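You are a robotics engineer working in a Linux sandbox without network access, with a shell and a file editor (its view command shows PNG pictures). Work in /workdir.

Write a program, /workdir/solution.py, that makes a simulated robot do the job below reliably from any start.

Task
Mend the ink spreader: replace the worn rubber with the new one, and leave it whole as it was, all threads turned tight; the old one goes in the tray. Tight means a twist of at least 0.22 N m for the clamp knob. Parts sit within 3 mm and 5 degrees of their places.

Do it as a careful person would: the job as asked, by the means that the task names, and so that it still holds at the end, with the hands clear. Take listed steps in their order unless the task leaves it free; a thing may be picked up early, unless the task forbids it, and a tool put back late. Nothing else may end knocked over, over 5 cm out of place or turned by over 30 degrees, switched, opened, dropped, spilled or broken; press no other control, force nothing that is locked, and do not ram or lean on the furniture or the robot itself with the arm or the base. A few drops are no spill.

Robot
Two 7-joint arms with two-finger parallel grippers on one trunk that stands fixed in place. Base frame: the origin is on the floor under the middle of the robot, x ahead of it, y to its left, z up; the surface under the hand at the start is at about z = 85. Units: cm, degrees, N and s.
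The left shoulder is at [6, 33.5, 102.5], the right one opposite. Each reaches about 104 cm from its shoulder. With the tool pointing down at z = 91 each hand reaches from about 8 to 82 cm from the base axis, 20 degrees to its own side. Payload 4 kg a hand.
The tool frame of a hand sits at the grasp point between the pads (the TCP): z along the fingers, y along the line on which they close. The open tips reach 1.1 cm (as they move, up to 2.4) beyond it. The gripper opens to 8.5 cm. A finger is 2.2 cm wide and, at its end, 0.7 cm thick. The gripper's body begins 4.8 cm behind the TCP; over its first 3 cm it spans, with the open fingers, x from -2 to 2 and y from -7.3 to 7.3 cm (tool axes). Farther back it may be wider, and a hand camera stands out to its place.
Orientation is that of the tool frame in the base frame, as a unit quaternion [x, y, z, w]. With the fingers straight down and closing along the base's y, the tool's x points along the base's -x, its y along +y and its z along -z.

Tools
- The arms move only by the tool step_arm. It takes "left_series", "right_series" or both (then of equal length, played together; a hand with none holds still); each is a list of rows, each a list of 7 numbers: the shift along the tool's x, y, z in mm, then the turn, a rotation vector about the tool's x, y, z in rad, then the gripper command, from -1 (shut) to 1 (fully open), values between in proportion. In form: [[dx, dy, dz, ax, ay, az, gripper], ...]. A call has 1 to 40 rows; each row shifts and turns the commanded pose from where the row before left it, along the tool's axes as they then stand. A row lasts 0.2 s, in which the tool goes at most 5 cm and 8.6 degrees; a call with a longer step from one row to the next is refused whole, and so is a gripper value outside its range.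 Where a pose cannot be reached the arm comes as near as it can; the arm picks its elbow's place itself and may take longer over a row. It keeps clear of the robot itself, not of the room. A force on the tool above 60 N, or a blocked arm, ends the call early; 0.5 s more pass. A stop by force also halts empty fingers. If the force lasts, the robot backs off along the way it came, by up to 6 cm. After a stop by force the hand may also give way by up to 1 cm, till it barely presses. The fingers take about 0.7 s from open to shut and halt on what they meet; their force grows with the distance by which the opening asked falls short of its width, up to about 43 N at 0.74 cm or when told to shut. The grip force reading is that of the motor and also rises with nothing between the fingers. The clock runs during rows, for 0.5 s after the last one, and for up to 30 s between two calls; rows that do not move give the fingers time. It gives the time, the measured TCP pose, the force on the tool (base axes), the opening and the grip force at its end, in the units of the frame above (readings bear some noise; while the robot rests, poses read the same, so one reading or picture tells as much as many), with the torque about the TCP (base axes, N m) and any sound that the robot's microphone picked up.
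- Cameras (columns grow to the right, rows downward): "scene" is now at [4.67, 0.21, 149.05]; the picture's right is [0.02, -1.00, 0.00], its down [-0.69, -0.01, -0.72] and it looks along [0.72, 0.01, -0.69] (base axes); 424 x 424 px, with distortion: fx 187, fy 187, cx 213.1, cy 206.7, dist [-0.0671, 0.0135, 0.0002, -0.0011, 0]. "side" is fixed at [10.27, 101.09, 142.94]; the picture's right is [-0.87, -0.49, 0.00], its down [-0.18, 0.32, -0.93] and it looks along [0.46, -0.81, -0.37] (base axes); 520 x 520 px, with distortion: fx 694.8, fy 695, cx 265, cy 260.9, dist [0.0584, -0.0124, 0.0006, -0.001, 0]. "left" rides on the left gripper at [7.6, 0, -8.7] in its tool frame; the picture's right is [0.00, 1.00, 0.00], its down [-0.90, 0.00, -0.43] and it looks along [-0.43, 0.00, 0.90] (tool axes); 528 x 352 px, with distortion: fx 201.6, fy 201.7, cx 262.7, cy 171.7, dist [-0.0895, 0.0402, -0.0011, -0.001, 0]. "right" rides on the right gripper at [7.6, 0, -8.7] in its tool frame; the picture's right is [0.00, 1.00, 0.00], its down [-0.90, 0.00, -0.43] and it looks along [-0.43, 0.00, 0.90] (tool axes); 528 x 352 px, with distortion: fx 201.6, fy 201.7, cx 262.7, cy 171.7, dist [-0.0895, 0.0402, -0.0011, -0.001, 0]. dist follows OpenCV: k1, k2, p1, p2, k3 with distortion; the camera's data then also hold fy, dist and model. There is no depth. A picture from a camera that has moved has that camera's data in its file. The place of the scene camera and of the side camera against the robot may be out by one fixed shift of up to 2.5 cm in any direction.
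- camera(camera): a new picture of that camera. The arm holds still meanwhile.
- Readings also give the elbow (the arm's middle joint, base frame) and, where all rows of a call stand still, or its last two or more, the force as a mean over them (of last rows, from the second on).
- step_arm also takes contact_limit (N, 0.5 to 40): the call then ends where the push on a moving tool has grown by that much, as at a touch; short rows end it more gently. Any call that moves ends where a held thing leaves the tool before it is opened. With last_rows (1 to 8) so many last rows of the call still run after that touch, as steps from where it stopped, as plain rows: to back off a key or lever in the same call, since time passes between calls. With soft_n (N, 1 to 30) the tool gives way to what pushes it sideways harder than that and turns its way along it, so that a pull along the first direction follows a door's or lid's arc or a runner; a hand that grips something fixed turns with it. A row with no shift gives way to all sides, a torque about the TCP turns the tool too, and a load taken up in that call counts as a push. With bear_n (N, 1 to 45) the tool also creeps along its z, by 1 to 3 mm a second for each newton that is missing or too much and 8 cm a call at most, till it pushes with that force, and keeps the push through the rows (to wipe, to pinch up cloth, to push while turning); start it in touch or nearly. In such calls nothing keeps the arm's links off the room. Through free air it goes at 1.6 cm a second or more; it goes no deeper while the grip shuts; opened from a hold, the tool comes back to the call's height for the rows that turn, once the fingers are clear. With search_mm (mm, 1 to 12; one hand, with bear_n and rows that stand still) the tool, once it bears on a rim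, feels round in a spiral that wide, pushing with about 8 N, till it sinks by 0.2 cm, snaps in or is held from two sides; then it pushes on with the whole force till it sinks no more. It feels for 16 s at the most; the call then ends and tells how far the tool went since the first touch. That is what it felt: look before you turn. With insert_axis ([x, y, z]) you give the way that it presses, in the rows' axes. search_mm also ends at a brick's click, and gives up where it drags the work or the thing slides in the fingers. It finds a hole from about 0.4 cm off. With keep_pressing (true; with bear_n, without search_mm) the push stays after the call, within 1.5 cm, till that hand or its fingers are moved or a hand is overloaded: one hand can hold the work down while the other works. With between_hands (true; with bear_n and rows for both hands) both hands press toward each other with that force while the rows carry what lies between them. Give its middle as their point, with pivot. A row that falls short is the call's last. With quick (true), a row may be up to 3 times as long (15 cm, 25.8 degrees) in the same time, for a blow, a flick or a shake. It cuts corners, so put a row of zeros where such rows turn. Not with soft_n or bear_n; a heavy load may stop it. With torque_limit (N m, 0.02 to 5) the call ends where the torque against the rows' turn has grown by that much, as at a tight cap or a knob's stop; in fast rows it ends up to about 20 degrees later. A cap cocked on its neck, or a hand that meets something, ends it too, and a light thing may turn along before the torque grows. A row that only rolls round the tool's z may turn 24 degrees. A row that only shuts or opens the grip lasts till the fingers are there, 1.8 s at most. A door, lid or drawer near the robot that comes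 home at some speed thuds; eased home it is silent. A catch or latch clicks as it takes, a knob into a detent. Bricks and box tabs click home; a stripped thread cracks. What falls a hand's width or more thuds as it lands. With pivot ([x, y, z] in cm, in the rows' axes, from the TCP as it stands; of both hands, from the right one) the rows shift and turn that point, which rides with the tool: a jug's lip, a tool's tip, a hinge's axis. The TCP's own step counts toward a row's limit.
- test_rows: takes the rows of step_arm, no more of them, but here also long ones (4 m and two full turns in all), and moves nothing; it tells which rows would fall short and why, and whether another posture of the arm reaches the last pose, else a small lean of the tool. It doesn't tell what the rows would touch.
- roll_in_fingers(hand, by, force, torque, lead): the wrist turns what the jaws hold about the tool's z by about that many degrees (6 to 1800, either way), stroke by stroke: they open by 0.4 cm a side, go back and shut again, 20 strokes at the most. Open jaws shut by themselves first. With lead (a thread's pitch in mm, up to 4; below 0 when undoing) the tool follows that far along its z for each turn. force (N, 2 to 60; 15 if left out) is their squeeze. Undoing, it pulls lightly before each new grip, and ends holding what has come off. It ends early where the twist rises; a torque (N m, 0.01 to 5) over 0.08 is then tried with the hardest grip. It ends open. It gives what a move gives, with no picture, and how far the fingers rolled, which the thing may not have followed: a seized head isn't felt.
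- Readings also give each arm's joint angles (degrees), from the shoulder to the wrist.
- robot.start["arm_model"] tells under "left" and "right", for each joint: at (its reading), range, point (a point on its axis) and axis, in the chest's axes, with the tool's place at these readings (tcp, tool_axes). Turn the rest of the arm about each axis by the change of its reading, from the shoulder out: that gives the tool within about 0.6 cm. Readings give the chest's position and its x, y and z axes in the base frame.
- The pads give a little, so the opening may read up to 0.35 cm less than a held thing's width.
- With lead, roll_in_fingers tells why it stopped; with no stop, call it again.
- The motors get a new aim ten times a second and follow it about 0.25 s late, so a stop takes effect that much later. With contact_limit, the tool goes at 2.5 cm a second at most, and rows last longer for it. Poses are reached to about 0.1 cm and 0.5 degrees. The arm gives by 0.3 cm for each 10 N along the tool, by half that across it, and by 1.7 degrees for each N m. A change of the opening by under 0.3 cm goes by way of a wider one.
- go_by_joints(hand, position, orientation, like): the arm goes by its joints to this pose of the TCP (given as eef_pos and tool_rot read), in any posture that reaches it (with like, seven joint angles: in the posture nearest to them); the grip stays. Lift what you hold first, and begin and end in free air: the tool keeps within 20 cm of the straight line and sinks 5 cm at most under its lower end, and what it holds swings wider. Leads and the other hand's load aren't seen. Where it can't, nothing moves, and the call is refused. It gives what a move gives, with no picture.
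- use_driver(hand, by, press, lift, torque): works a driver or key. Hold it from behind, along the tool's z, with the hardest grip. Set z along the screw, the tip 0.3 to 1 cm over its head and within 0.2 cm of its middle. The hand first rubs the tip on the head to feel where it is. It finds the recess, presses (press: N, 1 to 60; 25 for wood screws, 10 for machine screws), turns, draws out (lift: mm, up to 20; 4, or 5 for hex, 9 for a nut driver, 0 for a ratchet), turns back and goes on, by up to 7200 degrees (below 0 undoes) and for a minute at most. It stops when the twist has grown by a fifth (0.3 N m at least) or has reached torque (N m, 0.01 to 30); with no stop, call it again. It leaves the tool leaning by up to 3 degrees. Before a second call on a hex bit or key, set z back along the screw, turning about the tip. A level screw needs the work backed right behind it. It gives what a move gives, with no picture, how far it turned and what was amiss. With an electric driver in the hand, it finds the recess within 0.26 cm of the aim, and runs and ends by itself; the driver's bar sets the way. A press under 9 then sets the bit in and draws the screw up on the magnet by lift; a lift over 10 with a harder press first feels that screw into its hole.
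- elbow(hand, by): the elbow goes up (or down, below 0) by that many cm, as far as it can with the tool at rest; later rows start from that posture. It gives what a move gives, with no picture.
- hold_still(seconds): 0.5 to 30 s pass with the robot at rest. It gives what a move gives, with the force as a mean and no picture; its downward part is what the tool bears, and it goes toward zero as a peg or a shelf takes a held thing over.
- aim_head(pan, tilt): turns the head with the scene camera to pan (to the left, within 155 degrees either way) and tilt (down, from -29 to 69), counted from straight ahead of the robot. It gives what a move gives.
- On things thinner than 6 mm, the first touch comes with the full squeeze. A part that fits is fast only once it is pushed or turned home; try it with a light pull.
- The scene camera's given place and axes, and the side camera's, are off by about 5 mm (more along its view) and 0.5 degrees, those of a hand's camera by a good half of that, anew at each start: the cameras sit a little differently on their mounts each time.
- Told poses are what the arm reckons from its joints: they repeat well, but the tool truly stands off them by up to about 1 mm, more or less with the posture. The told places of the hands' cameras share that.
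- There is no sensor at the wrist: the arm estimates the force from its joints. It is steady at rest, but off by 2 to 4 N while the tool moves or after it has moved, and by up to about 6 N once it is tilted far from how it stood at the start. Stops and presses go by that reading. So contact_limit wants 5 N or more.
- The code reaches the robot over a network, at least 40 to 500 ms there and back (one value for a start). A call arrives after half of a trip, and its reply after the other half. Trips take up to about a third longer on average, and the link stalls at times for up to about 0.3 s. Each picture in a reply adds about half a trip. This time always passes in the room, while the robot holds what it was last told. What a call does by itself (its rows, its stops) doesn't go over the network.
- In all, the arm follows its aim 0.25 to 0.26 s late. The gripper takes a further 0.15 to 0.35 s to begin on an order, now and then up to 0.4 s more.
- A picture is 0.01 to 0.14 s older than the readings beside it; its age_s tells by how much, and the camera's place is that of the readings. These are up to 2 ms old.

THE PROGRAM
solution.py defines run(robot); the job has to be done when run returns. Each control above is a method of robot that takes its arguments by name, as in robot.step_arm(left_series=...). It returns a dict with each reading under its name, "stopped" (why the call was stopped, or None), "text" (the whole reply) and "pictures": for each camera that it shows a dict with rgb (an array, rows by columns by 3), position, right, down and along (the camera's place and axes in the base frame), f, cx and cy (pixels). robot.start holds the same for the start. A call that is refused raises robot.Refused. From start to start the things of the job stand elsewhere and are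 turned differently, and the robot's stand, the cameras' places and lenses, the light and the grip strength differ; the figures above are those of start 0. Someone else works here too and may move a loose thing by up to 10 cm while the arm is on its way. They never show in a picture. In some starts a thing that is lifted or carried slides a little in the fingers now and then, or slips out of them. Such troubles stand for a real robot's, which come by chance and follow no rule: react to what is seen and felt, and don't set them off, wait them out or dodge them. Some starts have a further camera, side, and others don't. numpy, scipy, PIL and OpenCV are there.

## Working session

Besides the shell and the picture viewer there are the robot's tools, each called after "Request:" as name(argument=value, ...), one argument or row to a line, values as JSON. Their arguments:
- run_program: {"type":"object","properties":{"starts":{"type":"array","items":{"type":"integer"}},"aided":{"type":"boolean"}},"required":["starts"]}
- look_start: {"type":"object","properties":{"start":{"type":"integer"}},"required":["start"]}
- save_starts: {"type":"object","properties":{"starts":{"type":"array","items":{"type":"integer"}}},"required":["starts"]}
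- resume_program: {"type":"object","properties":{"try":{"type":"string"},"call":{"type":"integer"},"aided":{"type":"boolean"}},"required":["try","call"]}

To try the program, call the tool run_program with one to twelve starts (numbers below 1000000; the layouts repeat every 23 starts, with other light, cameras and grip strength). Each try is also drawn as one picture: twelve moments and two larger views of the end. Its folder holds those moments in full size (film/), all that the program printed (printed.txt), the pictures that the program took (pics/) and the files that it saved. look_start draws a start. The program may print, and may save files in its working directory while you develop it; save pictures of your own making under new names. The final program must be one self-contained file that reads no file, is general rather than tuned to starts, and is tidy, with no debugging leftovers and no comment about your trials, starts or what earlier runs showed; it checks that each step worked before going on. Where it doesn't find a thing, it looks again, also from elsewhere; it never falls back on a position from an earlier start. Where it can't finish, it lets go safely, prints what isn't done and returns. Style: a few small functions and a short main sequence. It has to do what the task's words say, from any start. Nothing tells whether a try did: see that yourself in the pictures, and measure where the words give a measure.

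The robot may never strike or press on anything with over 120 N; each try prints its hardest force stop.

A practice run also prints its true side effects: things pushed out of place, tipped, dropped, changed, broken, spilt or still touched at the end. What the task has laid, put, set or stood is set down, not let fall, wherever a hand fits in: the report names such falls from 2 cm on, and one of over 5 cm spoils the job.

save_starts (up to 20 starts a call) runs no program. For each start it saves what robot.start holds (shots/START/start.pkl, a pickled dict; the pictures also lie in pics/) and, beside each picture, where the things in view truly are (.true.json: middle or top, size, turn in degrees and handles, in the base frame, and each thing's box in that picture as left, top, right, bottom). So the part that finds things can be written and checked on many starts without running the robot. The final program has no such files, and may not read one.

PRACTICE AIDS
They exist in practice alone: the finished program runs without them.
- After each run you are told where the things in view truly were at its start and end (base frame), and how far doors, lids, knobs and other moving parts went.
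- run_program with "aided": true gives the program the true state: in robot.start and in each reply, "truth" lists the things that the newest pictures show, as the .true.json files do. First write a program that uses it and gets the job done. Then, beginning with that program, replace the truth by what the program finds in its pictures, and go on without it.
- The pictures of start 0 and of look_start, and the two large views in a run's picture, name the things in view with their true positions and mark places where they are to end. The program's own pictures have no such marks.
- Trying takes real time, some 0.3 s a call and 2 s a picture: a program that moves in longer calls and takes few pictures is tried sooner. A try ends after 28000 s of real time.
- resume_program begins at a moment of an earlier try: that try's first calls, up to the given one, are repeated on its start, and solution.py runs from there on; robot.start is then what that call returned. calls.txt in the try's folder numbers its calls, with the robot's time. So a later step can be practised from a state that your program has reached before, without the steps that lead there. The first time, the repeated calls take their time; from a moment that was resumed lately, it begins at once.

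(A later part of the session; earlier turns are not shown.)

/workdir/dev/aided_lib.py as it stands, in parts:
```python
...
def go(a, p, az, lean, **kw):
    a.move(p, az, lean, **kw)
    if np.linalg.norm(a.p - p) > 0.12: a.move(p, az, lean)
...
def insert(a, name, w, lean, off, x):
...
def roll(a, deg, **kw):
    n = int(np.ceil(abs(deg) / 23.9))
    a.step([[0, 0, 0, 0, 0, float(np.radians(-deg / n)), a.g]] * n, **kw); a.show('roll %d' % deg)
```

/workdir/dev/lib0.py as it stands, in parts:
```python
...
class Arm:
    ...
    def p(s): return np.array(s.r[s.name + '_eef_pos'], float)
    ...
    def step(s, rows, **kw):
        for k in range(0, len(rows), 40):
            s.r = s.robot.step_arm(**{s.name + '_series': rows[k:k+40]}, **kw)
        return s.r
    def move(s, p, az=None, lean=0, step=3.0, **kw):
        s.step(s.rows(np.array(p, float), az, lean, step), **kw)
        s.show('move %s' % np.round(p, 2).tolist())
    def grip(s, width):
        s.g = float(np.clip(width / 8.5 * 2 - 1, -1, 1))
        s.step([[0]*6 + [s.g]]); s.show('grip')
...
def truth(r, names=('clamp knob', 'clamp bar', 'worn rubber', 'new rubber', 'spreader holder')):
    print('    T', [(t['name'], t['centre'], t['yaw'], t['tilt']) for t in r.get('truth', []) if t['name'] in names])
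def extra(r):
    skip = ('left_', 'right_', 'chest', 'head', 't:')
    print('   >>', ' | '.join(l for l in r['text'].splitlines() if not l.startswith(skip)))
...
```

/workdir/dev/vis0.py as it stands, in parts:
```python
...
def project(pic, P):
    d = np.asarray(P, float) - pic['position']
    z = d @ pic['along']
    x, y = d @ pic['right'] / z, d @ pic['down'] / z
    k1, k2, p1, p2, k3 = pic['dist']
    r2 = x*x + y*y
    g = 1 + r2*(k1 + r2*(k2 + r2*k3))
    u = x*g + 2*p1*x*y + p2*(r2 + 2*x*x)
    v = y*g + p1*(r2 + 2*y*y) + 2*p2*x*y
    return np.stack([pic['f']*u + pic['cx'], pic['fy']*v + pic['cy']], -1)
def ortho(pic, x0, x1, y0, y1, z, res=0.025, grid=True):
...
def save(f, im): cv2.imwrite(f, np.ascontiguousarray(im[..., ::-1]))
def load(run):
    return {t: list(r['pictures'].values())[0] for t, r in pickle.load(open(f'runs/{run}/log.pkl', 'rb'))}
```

```bash
cd /workdir; head -16 runs/011_start0/printed.txt | cut -c1-330; cat dev/lib0.py dev/aided_lib.py > solution.py; cat >> solution.py <<'E'
def run(robot):
    K = Arm(robot, 'left'); K.g = -1
    show = Arm.show
    Arm.show = lambda s, tag='': None
    def kn(tag=''):
        r = robot.camera(camera='left'); truth(r, ['clamp knob'])
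    K.step([[0]*6+[-1]]*3, bear_n=8, search_mm=4)
    roll(K, -240, bear_n=8); show(K, 'first'); kn()
    for k in range(12):
        az = K.az
        K.grip(4.6); roll(K, 240 if az < 240 else 180)
        go(K, np.array([62.0, 1.05, 92.7 - 0.067 * k]), None, 0); K.grip(0)
        a0, m0 = K.az, K.r['left_moment']
        roll(K, -240 if a0 > 430 else -180, torque_limit=0.3)
        print(k, 'az %.0f -> %.0f' % (a0, K.az), m0, K.r['left_moment'], K.r['left_opening'], bool(K.r['stopped']))
        if K.r['stopped']: break
    kn()
    def rest():
        K.r = robot.hold_still(seconds=1); show(K, 'still')
    rest(); K.grip(4.6); rest()
    K.r = robot.roll_in_fingers(hand='left', by=360, lead=1.0, force=30, torque=0.35); show(K, 'rif'); extra(K.r); kn()
    rest(); K.grip(0); rest()
    for k in range(16):
        K.step([[0,0,0,0,0,float(np.radians(1.5)),-1]]*2+[[0]*6+[-1]]*3); print('az %.1f' % K.az, K.r['left_moment'][2], K.r['left_opening'], K.r['stopped'], [l for l in K.r['text'].splitlines() if 'sound' in l or 'hear' in l], [t['yaw'] for t in robot.camera(camera='left')['truth'] if t['name'] in ('clamp knob', 'spreader holder', 'spreader parts board')])
E
```

```text
start t 299.5 l [62.02, 0.88, 92.76] az 449.8 [-0.1, 0.2] F [-0.7, -2.2, 1.7] M [-0.11, 0.02, 0.12] op 3.2 43.0 J [30, 53, 2, 45, -1, 82, -119] stopped in row 4 (left hand): the force on the tool changed 
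search t 316.7 l [61.98, 0.84, 92.74] az 447.2 [-0.0, -0.2] F [3.5, 6.2, 9.5] M [0.24, -0.02, 0.02] op 3.2 42.4 J [30, 52, 2, 46, -2, 82, -116] 
   >> left joints allow a turn about the tool's z of: [310.0, -70.0] | the left tool went since the first touch: [-0.04, -0.04, -0.01]
    T [('clamp knob', [62.0, 1.0, 90.8], 27.0, 0), ('spreader holder', [64.7, 1.0, 87.9], -90.0, 0)]
roll -240 t 323.8 l [62.05, 0.92, 92.65] az 207.4 [0.2, -0.2] F [3.8, 6.8, 7.4] M [-0.39, -0.5, 0.07] op 3.2 42.8 J [17, 57, -40, 45, 33, 86, 108] 
   >> left joints allow a turn about the tool's z of: [70.0, -310.0]
    T [('clamp knob', [61.9, 1.0, 90.7], 148.0, 0), ('spreader holder', [64.6, 1.0, 87.9], -90.0, 0)]
grip t 325.7 l [62.05, 0.92, 92.65] az 207.4 [0.2, -0.2] F [-0.3, -0.9, 0.7] M [-0.07, -0.01, 0.06] op 4.64 0.1 J [17, 57, -40, 45, 33, 86, 108] 
roll 240 t 330.1 l [61.47, 0.25, 92.11] az 447.0 [0.6, -0.5] F [1.1, 0.5, 0.6] M [-0.2, 0.26, 0.13] op 4.64 0.1 J [49, 60, 60, 48, -49, 91, -96] 
move [62.0, 1.05, 92.7] t 330.9 l [61.98, 1.01, 92.67] az 449.7 [0.2, 0.1] F [0.0, 0.2, 0.3] M [-0.21, 0.02, 0.03] op 4.64 0.1 J [48, 60, 60, 47, -49, 92, -98] 
grip t 332.6 l [61.95, 0.99, 92.77] az 449.6 [0.3, -0.0] F [-0.3, -2.0, 0.6] M [-0.21, 0.16, -0.05] op 3.68 43.0 J [48, 60, 60, 47, -49, 92, -99] 
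roll -240 t 334.1 l [62.03, 0.97, 92.75] az 412.9 [0.2, 0.2] F [-0.3, -1.2, -0.1] M [-0.1, 0.15, 0.13] op 3.68 42.6 J [41, 55, 34, 46, -27, 86, -70] stopped in row 3 (left hand): the torque grew by the amount 
   >> left joints allow a turn about the tool's z of: [270.0, -110.0] | stopped in row 3 (left hand): the torque grew by the amount asked; the commanded pose is now the measured one
    T [('clamp knob', [62.0, 1.0, 90.7], -158.0, 0), ('spreader holder', [64.7, 1.0, 87.9], -90.0, 0)]
still t 335.9 l [62.03, 0.97, 92.75] az 412.9 [0.2, 0.2] F [0.1, 0.1, -0.5] M [-0.08, 0.14, 0.13] op 3.68 43.5 J [41, 55, 34, 46, -27, 86, -70] 
grip t 337.1 l [62.03, 0.97, 92.77] az 412.9 [0.2, 0.2] F [0.1, -0.2, -0.6] M [-0.1, 0.09, 0.04] op 4.61 0.0 J [41, 55, 34, 46, -27, 86, -70] 
```

Request:
resume_program(
  try="008_start0",
  call=164,
  aided=true,
)

```text
start 0: the program ran to its end; ended at 496 s after 90 calls; force stops 0; side effects: sq knob is still touched; picture: runs/012_start0/film.png
truly, at the start (base frame, cm): new rubber middle [72.0, -23.0, 87.4], turned -90.0 degrees; clamp bar middle [62.0, 1.0, 88.4], turned -90.0 degrees; clamp knob middle [62.0, 1.0, 90.2], turned -90.0 degrees; worn rubber middle [60.8, 1.0, 87.4], turned -90.0 degrees; tray top [73.5, 25.0, 86.6], turned -90.0 degrees; spreader holder middle [64.7, 1.0, 87.9], turned -90.0 degrees; tray middle [73.5, 25.0, 87.4], turned -90.0 degrees; spreader parts board middle [65.0, 1.0, 86.0], turned -90.0 degrees
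truly, at the end (base frame, cm): new rubber middle [60.8, 1.1, 87.5], turned -91.0 degrees; clamp bar middle [62.1, 1.1, 88.4], turned -90.0 degrees; clamp knob middle [62.0, 1.0, 90.2], turned -31.0 degrees; worn rubber middle [73.4, 24.9, 87.0], turned -90.0 degrees; tray top [73.4, 24.9, 86.6], turned -90.0 degrees; spreader holder middle [64.7, 1.0, 87.9], turned -90.0 degrees; spreader parts board middle [65.0, 1.0, 86.0], turned -90.0 degrees; tray middle [73.4, 24.9, 87.4], turned -90.0 degrees; spreader leaflet middle [96.7, 7.9, 98.3], turned -91.0 degrees; front panel of the first station middle [42.7, -68.2, 85.0], its own corners [[38.8, -52.4, 85.0], [38.4, -82.5, 85.0], [49.0, -84.9, 85.0], [50.2, -53.0, 85.0]], 100% lying open; fabric panel middle [97.0, -24.2, 85.0], its own corners [[82.7, -28.9, 85.0], [111.6, -27.9, 85.0], [111.2, -16.9, 85.0], [82.3, -17.9, 85.0]], 100% lying open
F [5.3, 5.3, 8.1] M [0.17, -0.2, 0.03] op 3.2 42.6 J [17, 57, -40, 45, 33, 86, 108] 
    T [('clamp knob', [62.0, 1.0, 90.7], 148.0, 0)]
0 az 447 -> 206 [-0.19, 0.09, -0.04] [-0.36, -0.14, -0.04] 3.68 False
1 az 447 -> 206 [-0.24, 0.07, 0.16] [-0.05, -0.06, -0.04] 3.68 False
2 az 447 -> 206 [-0.09, -0.02, 0.08] [-0.2, 0.04, 0.0] 3.68 False
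3 az 447 -> 206 [-0.02, 0.36, -0.09] [-0.07, -0.11, 0.01] 3.68 False
4 az 447 -> 207 [0.02, 0.14, 0.12] [-0.12, 0.2, 0.03] 3.68 False
5 az 447 -> 207 [-0.01, 0.25, -0.04] [-0.17, -0.15, 0.04] 3.68 False
6 az 447 -> 206 [-0.07, 0.32, 0.07] [-0.16, 0.19, 0.09] 3.68 False
7 az 447 -> 206 [-0.21, 0.12, 0.02] [-0.44, 0.02, 0.04] 3.68 False
8 az 447 -> 344 [-0.22, 0.28, -0.01] [-0.41, 0.36, 0.05] 3.68 True
    T [('clamp knob', [62.0, 1.1, 90.2], 7.0, 0)]
still t 444.1 l [61.99, 0.96, 92.17] az 344.0 [-0.1, 0.4] F [-1.5, -3.0, -0.3] M [0.25, -0.21, -0.17] op 3.65 42.0 J [25, 53, -13, 47, 11, 81, -19] 
still t 447.3 l [61.99, 0.96, 92.17] az 344.0 [-0.1, 0.4] F [-0.2, -0.7, 0.3] M [0.0, 0.09, 0.0] op 4.61 0.1 J [25, 53, -13, 47, 11, 81, -19] 
rif t 460.8 l [62.0, 0.93, 92.17] az 328.6 [-0.0, 0.4] F [0.4, 0.4, 0.5] M [-0.07, 0.14, -0.05] op 5.36 0.0 J [24, 53, -16, 46, 13, 81, -4] the twist at the wrist rose to the torque asked for
   >> fingers rolled: 11.0 | strokes: 2 | stopped: the twist at the wrist rose to the torque asked for
    T [('clamp knob', [62.0, 1.0, 90.2], -11.0, 0)]
still t 462.6 l [62.0, 0.93, 92.17] az 328.6 [-0.0, 0.4] F [0.6, 0.4, 0.6] M [-0.06, 0.17, -0.05] op 5.36 0.0 J [24, 53, -16, 46, 13, 81, -4] 
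still t 465.7 l [61.98, 0.93, 92.18] az 328.6 [-0.0, 0.4] F [1.3, 0.8, 1.0] M [-0.1, 0.27, 0.01] op 3.65 43.1 J [24, 53, -16, 46, 13, 81, -4] 
az 326.3 0.41 3.65 None [] [-13.0, -90.0, -90.0]
az 323.4 0.4 3.65 None [] [-16.0, -90.0, -90.0]
az 320.5 0.42 3.65 None [] [-18.0, -90.0, -90.0]
az 317.5 0.98 3.65 None [] [-21.0, -90.0, -90.0]
az 314.5 0.63 3.65 None [] [-23.0, -90.0, -90.0]
az 311.7 0.49 3.65 None [] [-25.0, -90.0, -90.0]
az 308.8 0.62 3.68 None [] [-28.0, -90.0, -90.0]
az 305.7 1.1 3.68 None [] [-29.0, -90.0, -90.0]
az 302.8 0.59 3.68 None [] [-29.0, -90.0, -90.0]
az 299.7 0.4 3.68 None [] [-29.0, -90.0, -90.0]
az 296.4 0.62 3.68 None [] [-30.0, -90.0, -90.0]
az 293.4 0.72 3.68 None [] [-30.0, -90.0, -90.0]
az 290.2 0.36 3.65 None [] [-30.0, -90.0, -90.0]
az 287.2 0.23 3.6 None [] [-31.0, -90.0, -90.0]
az 283.9 0.3 3.55 None [] [-31.0, -90.0, -90.0]
az 281.1 0.31 3.52 None [] [-31.0, -90.0, -90.0]
```

```bash
cd /workdir; head -22 runs/012_start0/printed.txt | cut -c1-300; cat dev/lib0.py dev/aided_lib.py > solution.py; cat >> solution.py <<'E'
def run(robot):
    L = Arm(robot, 'left')
    Arm.show = lambda s, tag='': None
    L.g = 4.4 / 4.25 - 1
    L.move([73.5, 25, 94], 270)
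    def tray():
        return np.array([t['centre'] for t in robot.camera(camera='left')['truth'] if t['name'] == 'tray' and 'centre' in t][0])
    c = tray()
    for tip, w in ((88.1, 5.6), (87.9, 5.6), (87.75, 5.6), (87.6, 5.6), (87.45, 5.6), (86.8, 4.9), (86.8, 5.0), (86.8, 5.1), (86.8, 5.2), (87.1, 5.1), (87.1, 5.2)):
        go(L, np.array([c[0], c[1], tip + 2.1]), 270, 0, step=1)
        z = L.p[2]
        L.grip(w); op = L.r['left_opening']
        L.move(L.p + [0, 0, 1.0], step=0.5); c = tray()
        L.move(L.p - [0, 0, 1.0], step=0.5)
        L.grip(4.4)
        print(tip, (w, op, round(float(z - 2.1), 2), c.tolist()))
E
```

```text
first t 323.6 l [62.06, 0.92, 92.67] az 207.7 [0.1, -0.1] F [5.3, 5.3, 8.1] M [0.17, -0.2, 0.03] op 3.2 42.6 J [17, 57, -40, 45, 33, 86, 108] 
    T [('clamp knob', [62.0, 1.0, 90.7], 148.0, 0)]
0 az 447 -> 206 [-0.19, 0.09, -0.04] [-0.36, -0.14, -0.04] 3.68 False
1 az 447 -> 206 [-0.24, 0.07, 0.16] [-0.05, -0.06, -0.04] 3.68 False
2 az 447 -> 206 [-0.09, -0.02, 0.08] [-0.2, 0.04, 0.0] 3.68 False
3 az 447 -> 206 [-0.02, 0.36, -0.09] [-0.07, -0.11, 0.01] 3.68 False
4 az 447 -> 207 [0.02, 0.14, 0.12] [-0.12, 0.2, 0.03] 3.68 False
5 az 447 -> 207 [-0.01, 0.25, -0.04] [-0.17, -0.15, 0.04] 3.68 False
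6 az 447 -> 206 [-0.07, 0.32, 0.07] [-0.16, 0.19, 0.09] 3.68 False
7 az 447 -> 206 [-0.21, 0.12, 0.02] [-0.44, 0.02, 0.04] 3.68 False
8 az 447 -> 344 [-0.22, 0.28, -0.01] [-0.41, 0.36, 0.05] 3.68 True
    T [('clamp knob', [62.0, 1.1, 90.2], 7.0, 0)]
still t 444.1 l [61.99, 0.96, 92.17] az 344.0 [-0.1, 0.4] F [-1.5, -3.0, -0.3] M [0.25, -0.21, -0.17] op 3.65 42.0 J [25, 53, -13, 47, 11, 81, -19] 
still t 447.3 l [61.99, 0.96, 92.17] az 344.0 [-0.1, 0.4] F [-0.2, -0.7, 0.3] M [0.0, 0.09, 0.0] op 4.61 0.1 J [25, 53, -13, 47, 11, 81, -19] 
rif t 460.8 l [62.0, 0.93, 92.17] az 328.6 [-0.0, 0.4] F [0.4, 0.4, 0.5] M [-0.07, 0.14, -0.05] op 5.36 0.0 J [24, 53, -16, 46, 13, 81, -4] the twist at the wrist rose to the torque asked for
   >> fingers rolled: 11.0 | strokes: 2 | stopped: the twist at the wrist rose to the torque asked for
    T [('clamp knob', [62.0, 1.0, 90.2], -11.0, 0)]
still t 462.6 l [62.0, 0.93, 92.17] az 328.6 [-0.0, 0.4] F [0.6, 0.4, 0.6] M [-0.06, 0.17, -0.05] op 5.36 0.0 J [24, 53, -16, 46, 13, 81, -4] 
still t 465.7 l [61.98, 0.93, 92.18] az 328.6 [-0.0, 0.4] F [1.3, 0.8, 1.0] M [-0.1, 0.27, 0.01] op 3.65 43.1 J [24, 53, -16, 46, 13, 81, -4] 
az 326.3 0.41 3.65 None [] [-13.0, -90.0, -90.0]
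az 323.4 0.4 3.65 None [] [-16.0, -90.0, -90.0]
az 320.5 0.42 3.65 None [] [-18.0, -90.0, -90.0]
```

Request:
run_program(
  starts=[0],
  aided=true,
)

```text
start 0: the program ran to its end; ended at 83 s after 75 calls; force stops 3, the hardest at 75 N; side effects: none; picture: runs/013_start0/film.png
truly, at the start (base frame, cm): new rubber middle [72.0, -23.0, 87.4], turned -90.0 degrees; clamp bar middle [62.0, 1.0, 88.4], turned -90.0 degrees; clamp knob middle [62.0, 1.0, 90.2], turned -90.0 degrees; worn rubber middle [60.8, 1.0, 87.4], turned -90.0 degrees; tray top [73.5, 25.0, 86.6], turned -90.0 degrees; spreader holder middle [64.7, 1.0, 87.9], turned -90.0 degrees; tray middle [73.5, 25.0, 87.4], turned -90.0 degrees; spreader parts board middle [65.0, 1.0, 86.0], turned -90.0 degrees
truly, at the end (base frame, cm): new rubber middle [72.0, -23.0, 87.4], turned -90.0 degrees; clamp bar middle [62.0, 1.0, 88.4], turned -90.0 degrees; clamp knob middle [62.0, 1.0, 90.2], turned -90.0 degrees; worn rubber middle [60.8, 1.0, 87.4], turned -90.0 degrees; tray top [76.8, 24.8, 86.6], turned -90.0 degrees; tray middle [76.8, 24.8, 87.4], turned -90.0 degrees; spreader leaflet middle [96.7, 7.9, 98.3], turned -91.0 degrees; spreader holder middle [64.7, 1.0, 87.9], turned -90.0 degrees; spreader parts board middle [65.0, 1.0, 86.0], turned -90.0 degrees; sample screen middle [72.5, 57.0, 86.3], turned -90.0 degrees; small squeegee middle [53.7, 57.0, 88.4], turned -90.0 degrees
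88.1 (5.6, 5.63, 88.06, [73.5, 25.0, 87.4])
87.9 (5.6, 5.63, 87.93, [73.5, 25.0, 87.4])
87.75 (5.6, 5.6, 87.81, [73.5, 25.0, 87.4])
87.6 (5.6, 5.57, 88.11, [73.7, 25.0, 87.4])
87.45 (5.6, 5.68, 88.06, [73.9, 25.0, 87.4])
86.8 (4.9, 4.88, 88.15, [74.9, 25.0, 87.4])
86.8 (5.0, 4.99, 88.11, [75.6, 24.9, 87.4])
86.8 (5.1, 5.12, 87.91, [76.3, 24.9, 87.4])
86.8 (5.2, 5.25, 88.1, [76.6, 24.9, 87.4])
87.1 (5.1, 5.44, 87.9, [76.8, 24.8, 87.4])
87.1 (5.2, 5.2, 87.08, [76.7, 24.8, 88.4])
```

```bash
cd /workdir; cat > dev/t.py <<'E'
import sys; sys.path.insert(0,'dev')
from vis0 import *
rows=[]
for s,y in ((0,1),(5,11),(6,-9),(8,-4)):
    P=load(f'008_start{s}')
    k='knob_near'
    a=ortho(P['holder'],58.5,71,y-11,y+11,87.0,0.035)
    b=ortho(P['new rubber_done'],58.5,71,y-11,y+11,88.7,0.035)
    c=ortho(P['cal3left' if s in(0,5) else 'cal3right'],58.5,65.5,y-3.5,y+3.5,91.5,0.035*7/12.5)
    c=cv2.resize(c,(a.shape[0],a.shape[0]))
    rows.append(np.hstack([a,b,c]))
save('dev/a.png',np.vstack(rows))
E
python3 dev/t.py
```

```text
(no output)
```

View /workdir/dev/a.png

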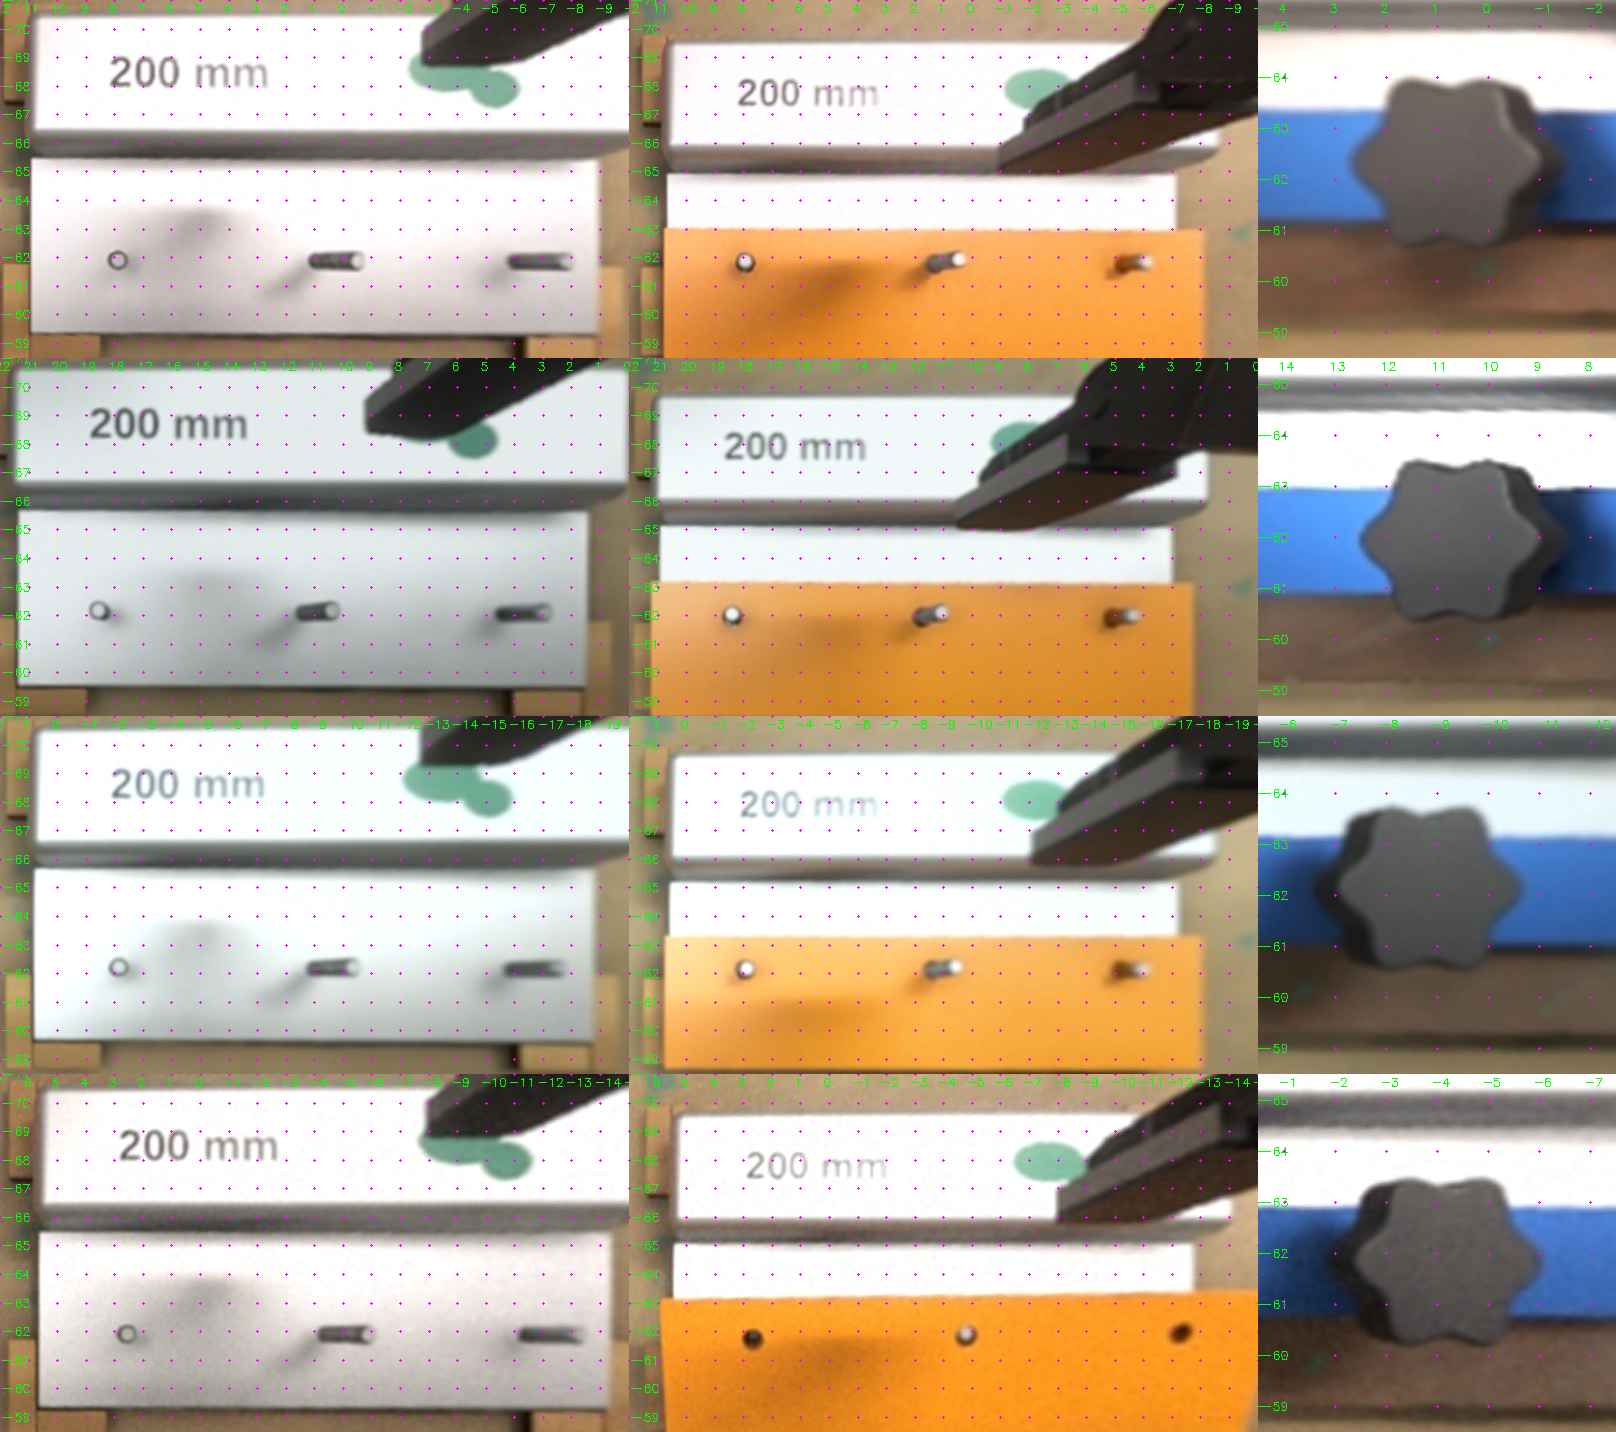

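```bash
cd /workdir; cat > dev/vision.py <<'E'
import numpy as np, cv2
from scipy.spatial.transform import Rotation

def pose(position=(0, 0, 0), rotvec=(0, 0, 0)):
    T = np.eye(4)
    T[:3, :3], T[:3, 3] = Rotation.from_rotvec(rotvec, degrees=True).as_matrix(), position
    return T
def level(position, yaw): return pose(position, (0, 0, yaw))
def yaw_of(T): return np.degrees(np.arctan2(-T[0, 1], T[1, 1]))
def tilt_of(T): return np.degrees(np.arccos(np.clip(T[2, 2], -1, 1)))
def apply(T, points): return points @ T[:3, :3].T + T[:3, 3]
def nudged(T, d): return T @ pose(d[:3], d[3:])

def line(a, b, normal, drop=np.nan, gap=0.4):
    n = max(2, int(np.linalg.norm(np.subtract(b, a)) / gap))
    return np.array([[*p, *normal, drop] for p in np.linspace(a, b, n + 2)[1:-1]])
def rectangle(x0, x1, half, z=0.0, drop=np.nan, corner=0.0):
    return np.vstack([line((x, corner - half, z), (x, half - corner, z), (s, 0), drop) for x, s in ((x0, -1), (x1, 1))]
        + [line((x0 + corner, s * half, z), (x1 - corner, s * half, z), (0, s), drop, 0.25) for s in (-1, 1)])
def holes(x, radius=0.35):
    a = np.radians(np.arange(0, 360, 30))
    return np.array([[x + radius * c, y + radius * s, 0, -c, -s, 0] for y in (-7, 0, 7) for c, s in zip(np.cos(a), np.sin(a))])
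def star(mean=1.68, lobe=0.17, drop=1.3):
    a = np.radians(np.arange(0, 360, 5))
    p = (mean + lobe * np.cos(6 * a))[:, None] * np.c_[np.sin(a), np.cos(a)]
    t = np.roll(p, -1, 0) - np.roll(p, 1, 0)
    n = np.c_[-t[:, 1], t[:, 0]] / np.linalg.norm(t, axis=1)[:, None]
    return np.c_[p, 0 * a, n, 0 * a + drop]
BAR = np.vstack([rectangle(-1.3, 1.3, 10), holes(0)])
RUBBER = np.vstack([rectangle(-2.5, 2.5, 10), holes(1.2)])
PLATE = rectangle(-2.6, 3.6, 10); PLATE[PLATE[:, 3] == 1, 5] = 0
TRAY = rectangle(-4.25, 4.25, 11.3, drop=2.4, corner=0.8)
KNOB = star()

class View:
    def __init__(self, pic, tool=None, opening=8.5, mount=np.zeros(6)):
        self.pic, self.tool, self.opening = pic, tool, opening
        self.rgb = cv2.GaussianBlur(pic['rgb'].astype(np.float32), (0, 0), 0.6)
        self.told = np.eye(4)
        self.told[:3] = np.array([pic['right'], pic['down'], pic['along'], pic['position']]).T
        self.correct(mount)
    def correct(self, mount):
        self.eye = nudged(self.told, mount)
    def project(self, points):
        q = (points - self.eye[:3, 3]) @ self.eye[:3, :3]
        x, y = np.moveaxis(np.clip(q[..., :2] / np.maximum(q[..., 2:], 1e-3), -3, 3), -1, 0)
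        k1, k2, p1, p2, k3 = self.pic['dist']
        r2 = x * x + y * y
        g = 1 + r2 * (k1 + r2 * (k2 + r2 * k3))
        u = x * g + 2 * p1 * x * y + p2 * (r2 + 2 * x * x)
        v = y * g + 2 * p2 * x * y + p1 * (r2 + 2 * y * y)
        return np.stack([self.pic['f'] * u + self.pic['cx'], self.pic['fy'] * v + self.pic['cy']], -1)
    def sees(self, points, border=4):
        uv = self.project(points)
        ok = ((uv > border) & (uv < np.array(self.rgb.shape[1::-1]) - border)).all(-1)
        if self.tool is None:
            return ok
        inv = np.linalg.inv(self.tool)
        eye, q = apply(inv, self.eye[:3, 3]), apply(inv, points)
        gap = self.opening / 2 - 0.15
        for x in (1.9, 1.1, 0.0, -1.1):
            k = (x - eye[0]) / np.minimum(q[..., 0] - eye[0], -1e-6)
            y, z = np.abs(eye[1] + k * (q[..., 1] - eye[1])), eye[2] + k * (q[..., 2] - eye[2])
            finger = (x < 1.5) & (y > gap) & (y < gap + 1.7) & (z < tip_reach(self.opening) + 0.2)
            links = (y > gap) & (z < tip_reach(self.opening) - 2.8 - 0.6 * np.maximum(y - gap - 2.5, 0))
            ok &= ~((k < 1.02) & (finger | links | (z < -4.6)))
        return ok
    def sample(self, uv, image=None):
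        uv = uv.astype(np.float32)
        return cv2.remap(self.rgb if image is None else image, uv[..., 0], uv[..., 1], cv2.INTER_LINEAR, borderMode=cv2.BORDER_REPLICATE)

def tip_reach(opening):
    return np.sqrt(5.715 ** 2 - (opening / 2 - 0.55) ** 2) - 3.26

def find_edges(view, model, T, reach, image=None):
    """Model points in sight, their image normals, and where the picture shows the first edge outward of the face."""
    local, normal = model[:, :3].copy(), np.c_[model[:, 3:5], np.zeros(len(model))]
    to_eye = apply(np.linalg.inv(T), view.eye[:3, 3]) - local
    facing = (normal * to_eye).sum(1) > 0.03 * np.linalg.norm(to_eye, axis=1)
    local[facing, 2] -= model[facing, 5]
    keep = ~np.isnan(local[:, 2])
    keep[keep] = view.sees(apply(T, local[keep]))
    local, normal = local[keep], normal[keep]
    if len(local) == 0:
        return local, np.zeros((0, 2)), np.zeros((0, 2)), np.zeros(0, bool)
    uv = view.project(apply(T, local))
    along = view.project(apply(T, local + 0.02 * np.cross([0, 0, 1], normal))) - uv
    along /= np.linalg.norm(along, axis=1)[:, None] + 1e-9
    n = np.c_[along[:, 1], -along[:, 0]]
    n *= np.sign(((view.project(apply(T, local + 0.02 * normal)) - uv) * n).sum(1))[:, None]
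    s = np.arange(-reach - 1, reach + 1.01, 0.25)
    ray = uv[:, None] + s[None, :, None] * n[:, None]
    profile = sum(view.sample(ray + t * along[:, None], image) for t in (-0.8, 0, 0.8)).reshape(len(uv), len(s), -1) / 3
    slope = np.linalg.norm(profile[:, 6:] - profile[:, :-6], axis=2)
    a, b, c = slope[:, :-2], slope[:, 1:-1], slope[:, 2:]
    peaks = (b >= a) & (b > c) & (b > 7) & (b > 0.45 * slope.max(1, keepdims=True))
    i, j = np.arange(len(uv)), peaks.argmax(1)
    shift = s[4:-4][j] + 0.125 * (a - c)[i, j] / np.minimum((a - 2 * b + c)[i, j], -1e-6)
    return local, n, uv + shift[:, None] * n, peaks.any(1)

def solve(residuals, x, spread, scale):
    """Robust least squares with a prior of the given spread around zero."""
    for _ in range(3):
        r = residuals(x)
        J = np.array([(residuals(x + 1e-3 * e) - r) / 1e-3 for e in np.eye(len(x))]).T
        w = 1 / (1 + (r / scale) ** 2) ** 2
        x = x - np.linalg.solve(J.T * w @ J + np.diag(1 / spread ** 2), J.T * w @ r + x / spread ** 2)
    return x

def misses(view, T, edges):
    local, n, target, found = edges
    return ((view.project(apply(T, local)) - target) * n).sum(1)[found]

def fit(view, model, T0, spread, reaches=(8, 5, 3, 2.5), image=None):
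    x, spread = np.zeros(6), np.array(spread, float)
    for reach in reaches:
        edges = find_edges(view, model, nudged(T0, x), reach, image)
        x = solve(lambda d: misses(view, nudged(T0, d), edges), x, spread, reach / 2.5)
    T = nudged(T0, x)
    return T, (np.abs(misses(view, T, edges)) < 1).sum() / max(len(edges[0]), len(model) / 3)

def calibrate(views, model, T0):
    """The camera's offset on its mount, from several pictures of one thing."""
    x, spread = np.zeros(12), np.array([.3, .3, .3, .3, .3, .3, 5, 5, 5, .01, .01, 20])
    def residuals(d):
        for view in views: view.correct(d[:6])
        return np.concatenate([misses(v, nudged(T0, d[6:]), e) for v, e in zip(views, edges)])
    edges = [find_edges(v, model, fit(v, model, T0, (2, 2, 1, .01, .01, 5), (12, 8, 5, 3))[0], 2.5) for v in views]
    for scale in (10, 4, 1.5, 1):
        x = solve(residuals, x, spread, scale)
    r = residuals(x)
    return x[:6], nudged(T0, x[6:]), np.median(np.abs(r))
E
cat > dev/data.py <<'E'
import sys; sys.path.insert(0,'dev')
import pickle
from vision import *
def load(run):
    out={}
    for tag,r in pickle.load(open(f'runs/{run}/log.pkl','rb')):
        cam,pic=list(r['pictures'].items())[0]; st=r['state']; tool=None; op=8.5
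        if cam in('left','right'):
            tool=np.eye(4); tool[:3,:3]=Rotation.from_quat(st[cam+'_tool_rot']).as_matrix(); tool[:3,3]=st[cam+'_eef_pos']; op=st[cam+'_opening']
        v=View(pic,tool,op); v.cam=cam; v.truth={t['name']:t for t in r.get('truth',[]) if 'centre' in t}; v.tag=tag
        while tag in out: tag+='2'
        out[tag]=v
    return out
def true_pose(v,name):
    t=v.truth[name]; c=np.array(t['centre']); c[2]+=t['size'][2]/2
    if name=='spreader holder': c+= [-2.7,0,-2.6]
    return level(c,t['yaw']+90)
def draw(v,model,T,image=None,sc=3,box=None):
    im=cv2.resize(v.pic['rgb'],None,fx=sc,fy=sc,interpolation=cv2.INTER_CUBIC)
    local,n,tg,found=find_edges(v,model,T,2.5,image)
    for p,q,f in zip(v.project(apply(T,local)),tg,found):
        cv2.circle(im,tuple(np.round((p+.5)*sc-.5).astype(int).tolist()),1,(0,255,0) if f and np.linalg.norm(p-q)<1 else (255,0,0),-1)
    return im
def save(f, im): cv2.imwrite(f, np.ascontiguousarray(im[..., ::-1]))
def s(T): return '%7.2f %7.2f %7.2f yaw %6.1f tilt %4.1f'%(*T[:3,3],yaw_of(T),tilt_of(T))
E
cat > dev/t.py <<'E'
from data import *
np.set_printoptions(precision=2,suppress=True,linewidth=200)
for st in (0,5,6,8):
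    D=load(f'008_start{st}'); M={}
    for h in ('left','right'):
        vs=[D[f'cal{k}{h}'] for k in range(4)]
        T0=true_pose(vs[3],'clamp bar')
        m,T,e=calibrate(vs,BAR,T0); M[h]=m
        print(st,h,m,s(T),'res %.2f'%e)
    for v in D.values():
        if v.cam in M: v.correct(M[v.cam])
    for tag,name,model in [('clamp bar_above','clamp bar',BAR),('clamp bar_held','clamp bar',BAR),('worn rubber_above','worn rubber',RUBBER),('worn rubber_held','worn rubber',RUBBER),('holder','spreader holder',PLATE),('new rubber_above','new rubber',RUBBER),('new rubber_over','new rubber',RUBBER),('knob_near','clamp knob',KNOB),('knob_above','clamp knob',KNOB),('knob_held2','clamp knob',KNOB)]:
        v=D[tag]; T0=true_pose(v,name)
        T,q=fit(v,model,T0,(1,1,1 if model is not KNOB else .05,.01,2 if 0 else .01,10) if 'held' not in tag and 'over' not in tag or model is KNOB else (1,1,1,5,.01,5))
        print('   %-18s'%tag,T[:3,3]-T0[:3,3],'yaw %.1f tilt %.1f q %.2f'%(yaw_of(T)-yaw_of(T0),tilt_of(T),q))
E
time python3 dev/t.py
```

```text
0 left [ 0.25  0.08  0.2  -0.02  0.07 -0.08]   62.04    0.94   88.82 yaw   -0.1 tilt  0.0 res 0.19
0 right [ 0.01 -0.08 -0.12 -0.06  0.19 -0.15]   61.95    1.04   88.92 yaw   -0.1 tilt  0.0 res 0.14
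   clamp bar_above    [-0.07  0.07  0.02] yaw 0.0 tilt 0.0 q 0.94
   clamp bar_held     [-0.06 -0.02  0.  ] yaw 0.0 tilt 0.4 q 1.00
   worn rubber_above  [ 0.02 -0.03 -0.01] yaw 0.1 tilt 0.0 q 0.88
   worn rubber_held   [ 0.04 -0.02 -0.09] yaw 0.1 tilt 0.1 q 0.86
   holder             [-0.03  0.06 -0.1 ] yaw 0.0 tilt 0.0 q 0.99
   new rubber_above   [-0.04  0.02  0.13] yaw -0.1 tilt 0.0 q 1.00
   new rubber_over    [-0.    0.02  0.09] yaw -0.1 tilt 0.3 q 0.97
   knob_near          [ 0.07 -0.05 -0.05] yaw 1.5 tilt 0.0 q 0.71
   knob_above         [ 0.06 -0.05 -0.03] yaw -0.5 tilt 0.0 q 0.90
   knob_held2         [ 0.11 -0.12 -0.04] yaw -0.5 tilt 0.0 q 0.65
5 left [-0.05  0.03 -0.44 -0.12  0.12 -0.15]   61.94   10.94   88.81 yaw    0.2 tilt  0.0 res 0.18
5 right [-0.05  0.5   0.26  0.01 -0.03 -0.48]   61.96   10.86   88.74 yaw    0.1 tilt  0.0 res 0.25
   clamp bar_above    [-0.01 -0.18 -0.22] yaw 0.3 tilt 0.0 q 0.95
   clamp bar_held     [-0.05 -0.17 -0.15] yaw 0.3 tilt 0.2 q 1.00
   worn rubber_above  [-0.11 -0.13 -0.02] yaw 0.5 tilt 0.0 q 0.81
   worn rubber_held   [-0.12 -0.11 -0.12] yaw 0.4 tilt 0.3 q 0.91
   holder             [ 0.05 -0.15 -0.23] yaw 0.3 tilt 0.0 q 0.95
   new rubber_above   [-0.06 -0.13 -0.01] yaw 0.2 tilt 0.0 q 0.99
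   new rubber_over    [-0.05 -0.11 -0.19] yaw -0.4 tilt 0.0 q 0.99
   knob_near          [-0.03 -0.1  -0.03] yaw -0.5 tilt 0.0 q 0.75
   knob_above         [-0.1  -0.04 -0.02] yaw 0.4 tilt 0.0 q 0.93
   knob_held2         [ 0.17 -0.15  0.  ] yaw -0.8 tilt 0.0 q 0.39
6 left [-0.12  0.32  0.09 -0.13  0.23  0.08]   62.11   -9.03   88.80 yaw    0.1 tilt  0.0 res 0.17
6 right [-0.2  -0.06 -0.26  0.09  0.04 -0.45]   61.93   -8.90   88.77 yaw    0.3 tilt  0.0 res 0.19
   clamp bar_above    [-0.1   0.03 -0.14] yaw 0.3 tilt 0.0 q 0.88
   clamp bar_held     [ 0.02  0.06 -0.11] yaw 0.2 tilt 0.1 q 0.99
   worn rubber_above  [ 0.11 -0.03 -0.08] yaw 0.1 tilt 0.0 q 0.86
   worn rubber_held   [ 0.12  0.04 -0.06] yaw 0.2 tilt 0.2 q 0.88
   holder             [-0.01  0.06 -0.23] yaw 0.3 tilt 0.0 q 1.00
   new rubber_above   [-0.02  0.1  -0.01] yaw 0.3 tilt 0.0 q 1.00
   new rubber_over    [ 0.01  0.07 -0.08] yaw 0.7 tilt 0.5 q 0.97
   knob_near          [-0.05 -0.05 -0.05] yaw -0.5 tilt 0.0 q 0.69
   knob_above         [-0.08  0.12 -0.03] yaw 0.0 tilt 0.0 q 0.96
   knob_held2         [-0.01  0.17 -0.04] yaw -0.6 tilt 0.0 q 0.60
8 left [-0.41  0.06 -0.31  0.02 -0.21  0.23]   61.95   -3.95   88.67 yaw   -0.2 tilt  0.0 res 0.18
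8 right [ 0.06 -0.24 -0.23  0.19 -0.1  -0.15]   61.86   -3.91   88.96 yaw    0.1 tilt  0.0 res 0.21
   clamp bar_above    [-0.17  0.16  0.05] yaw 0.0 tilt 0.0 q 0.92
   clamp bar_held     [-0.16  0.07  0.05] yaw 0.0 tilt 0.2 q 0.99
   worn rubber_above  [-0.07  0.11 -0.18] yaw -0.1 tilt 0.0 q 0.84
   worn rubber_held   [-0.1   0.09 -0.24] yaw -0.2 tilt 0.3 q 0.91
   holder             [-0.16  0.12 -0.02] yaw -0.0 tilt 0.0 q 0.94
   new rubber_above   [-0.08  0.1   0.17] yaw -0.0 tilt 0.0 q 1.00
   new rubber_over    [-0.13  0.12  0.05] yaw -0.0 tilt 0.2 q 0.97
   knob_near          [-0.14  0.12 -0.01] yaw -0.2 tilt 0.0 q 0.78
   knob_above         [-0.14  0.1  -0.01] yaw -0.4 tilt 0.0 q 0.97
   knob_held2         [-0.15  0.05 -0.03] yaw -0.4 tilt 0.0 q 0.76
real	0m2.057s
user	0m1.697s
sys	0m0.390s
```

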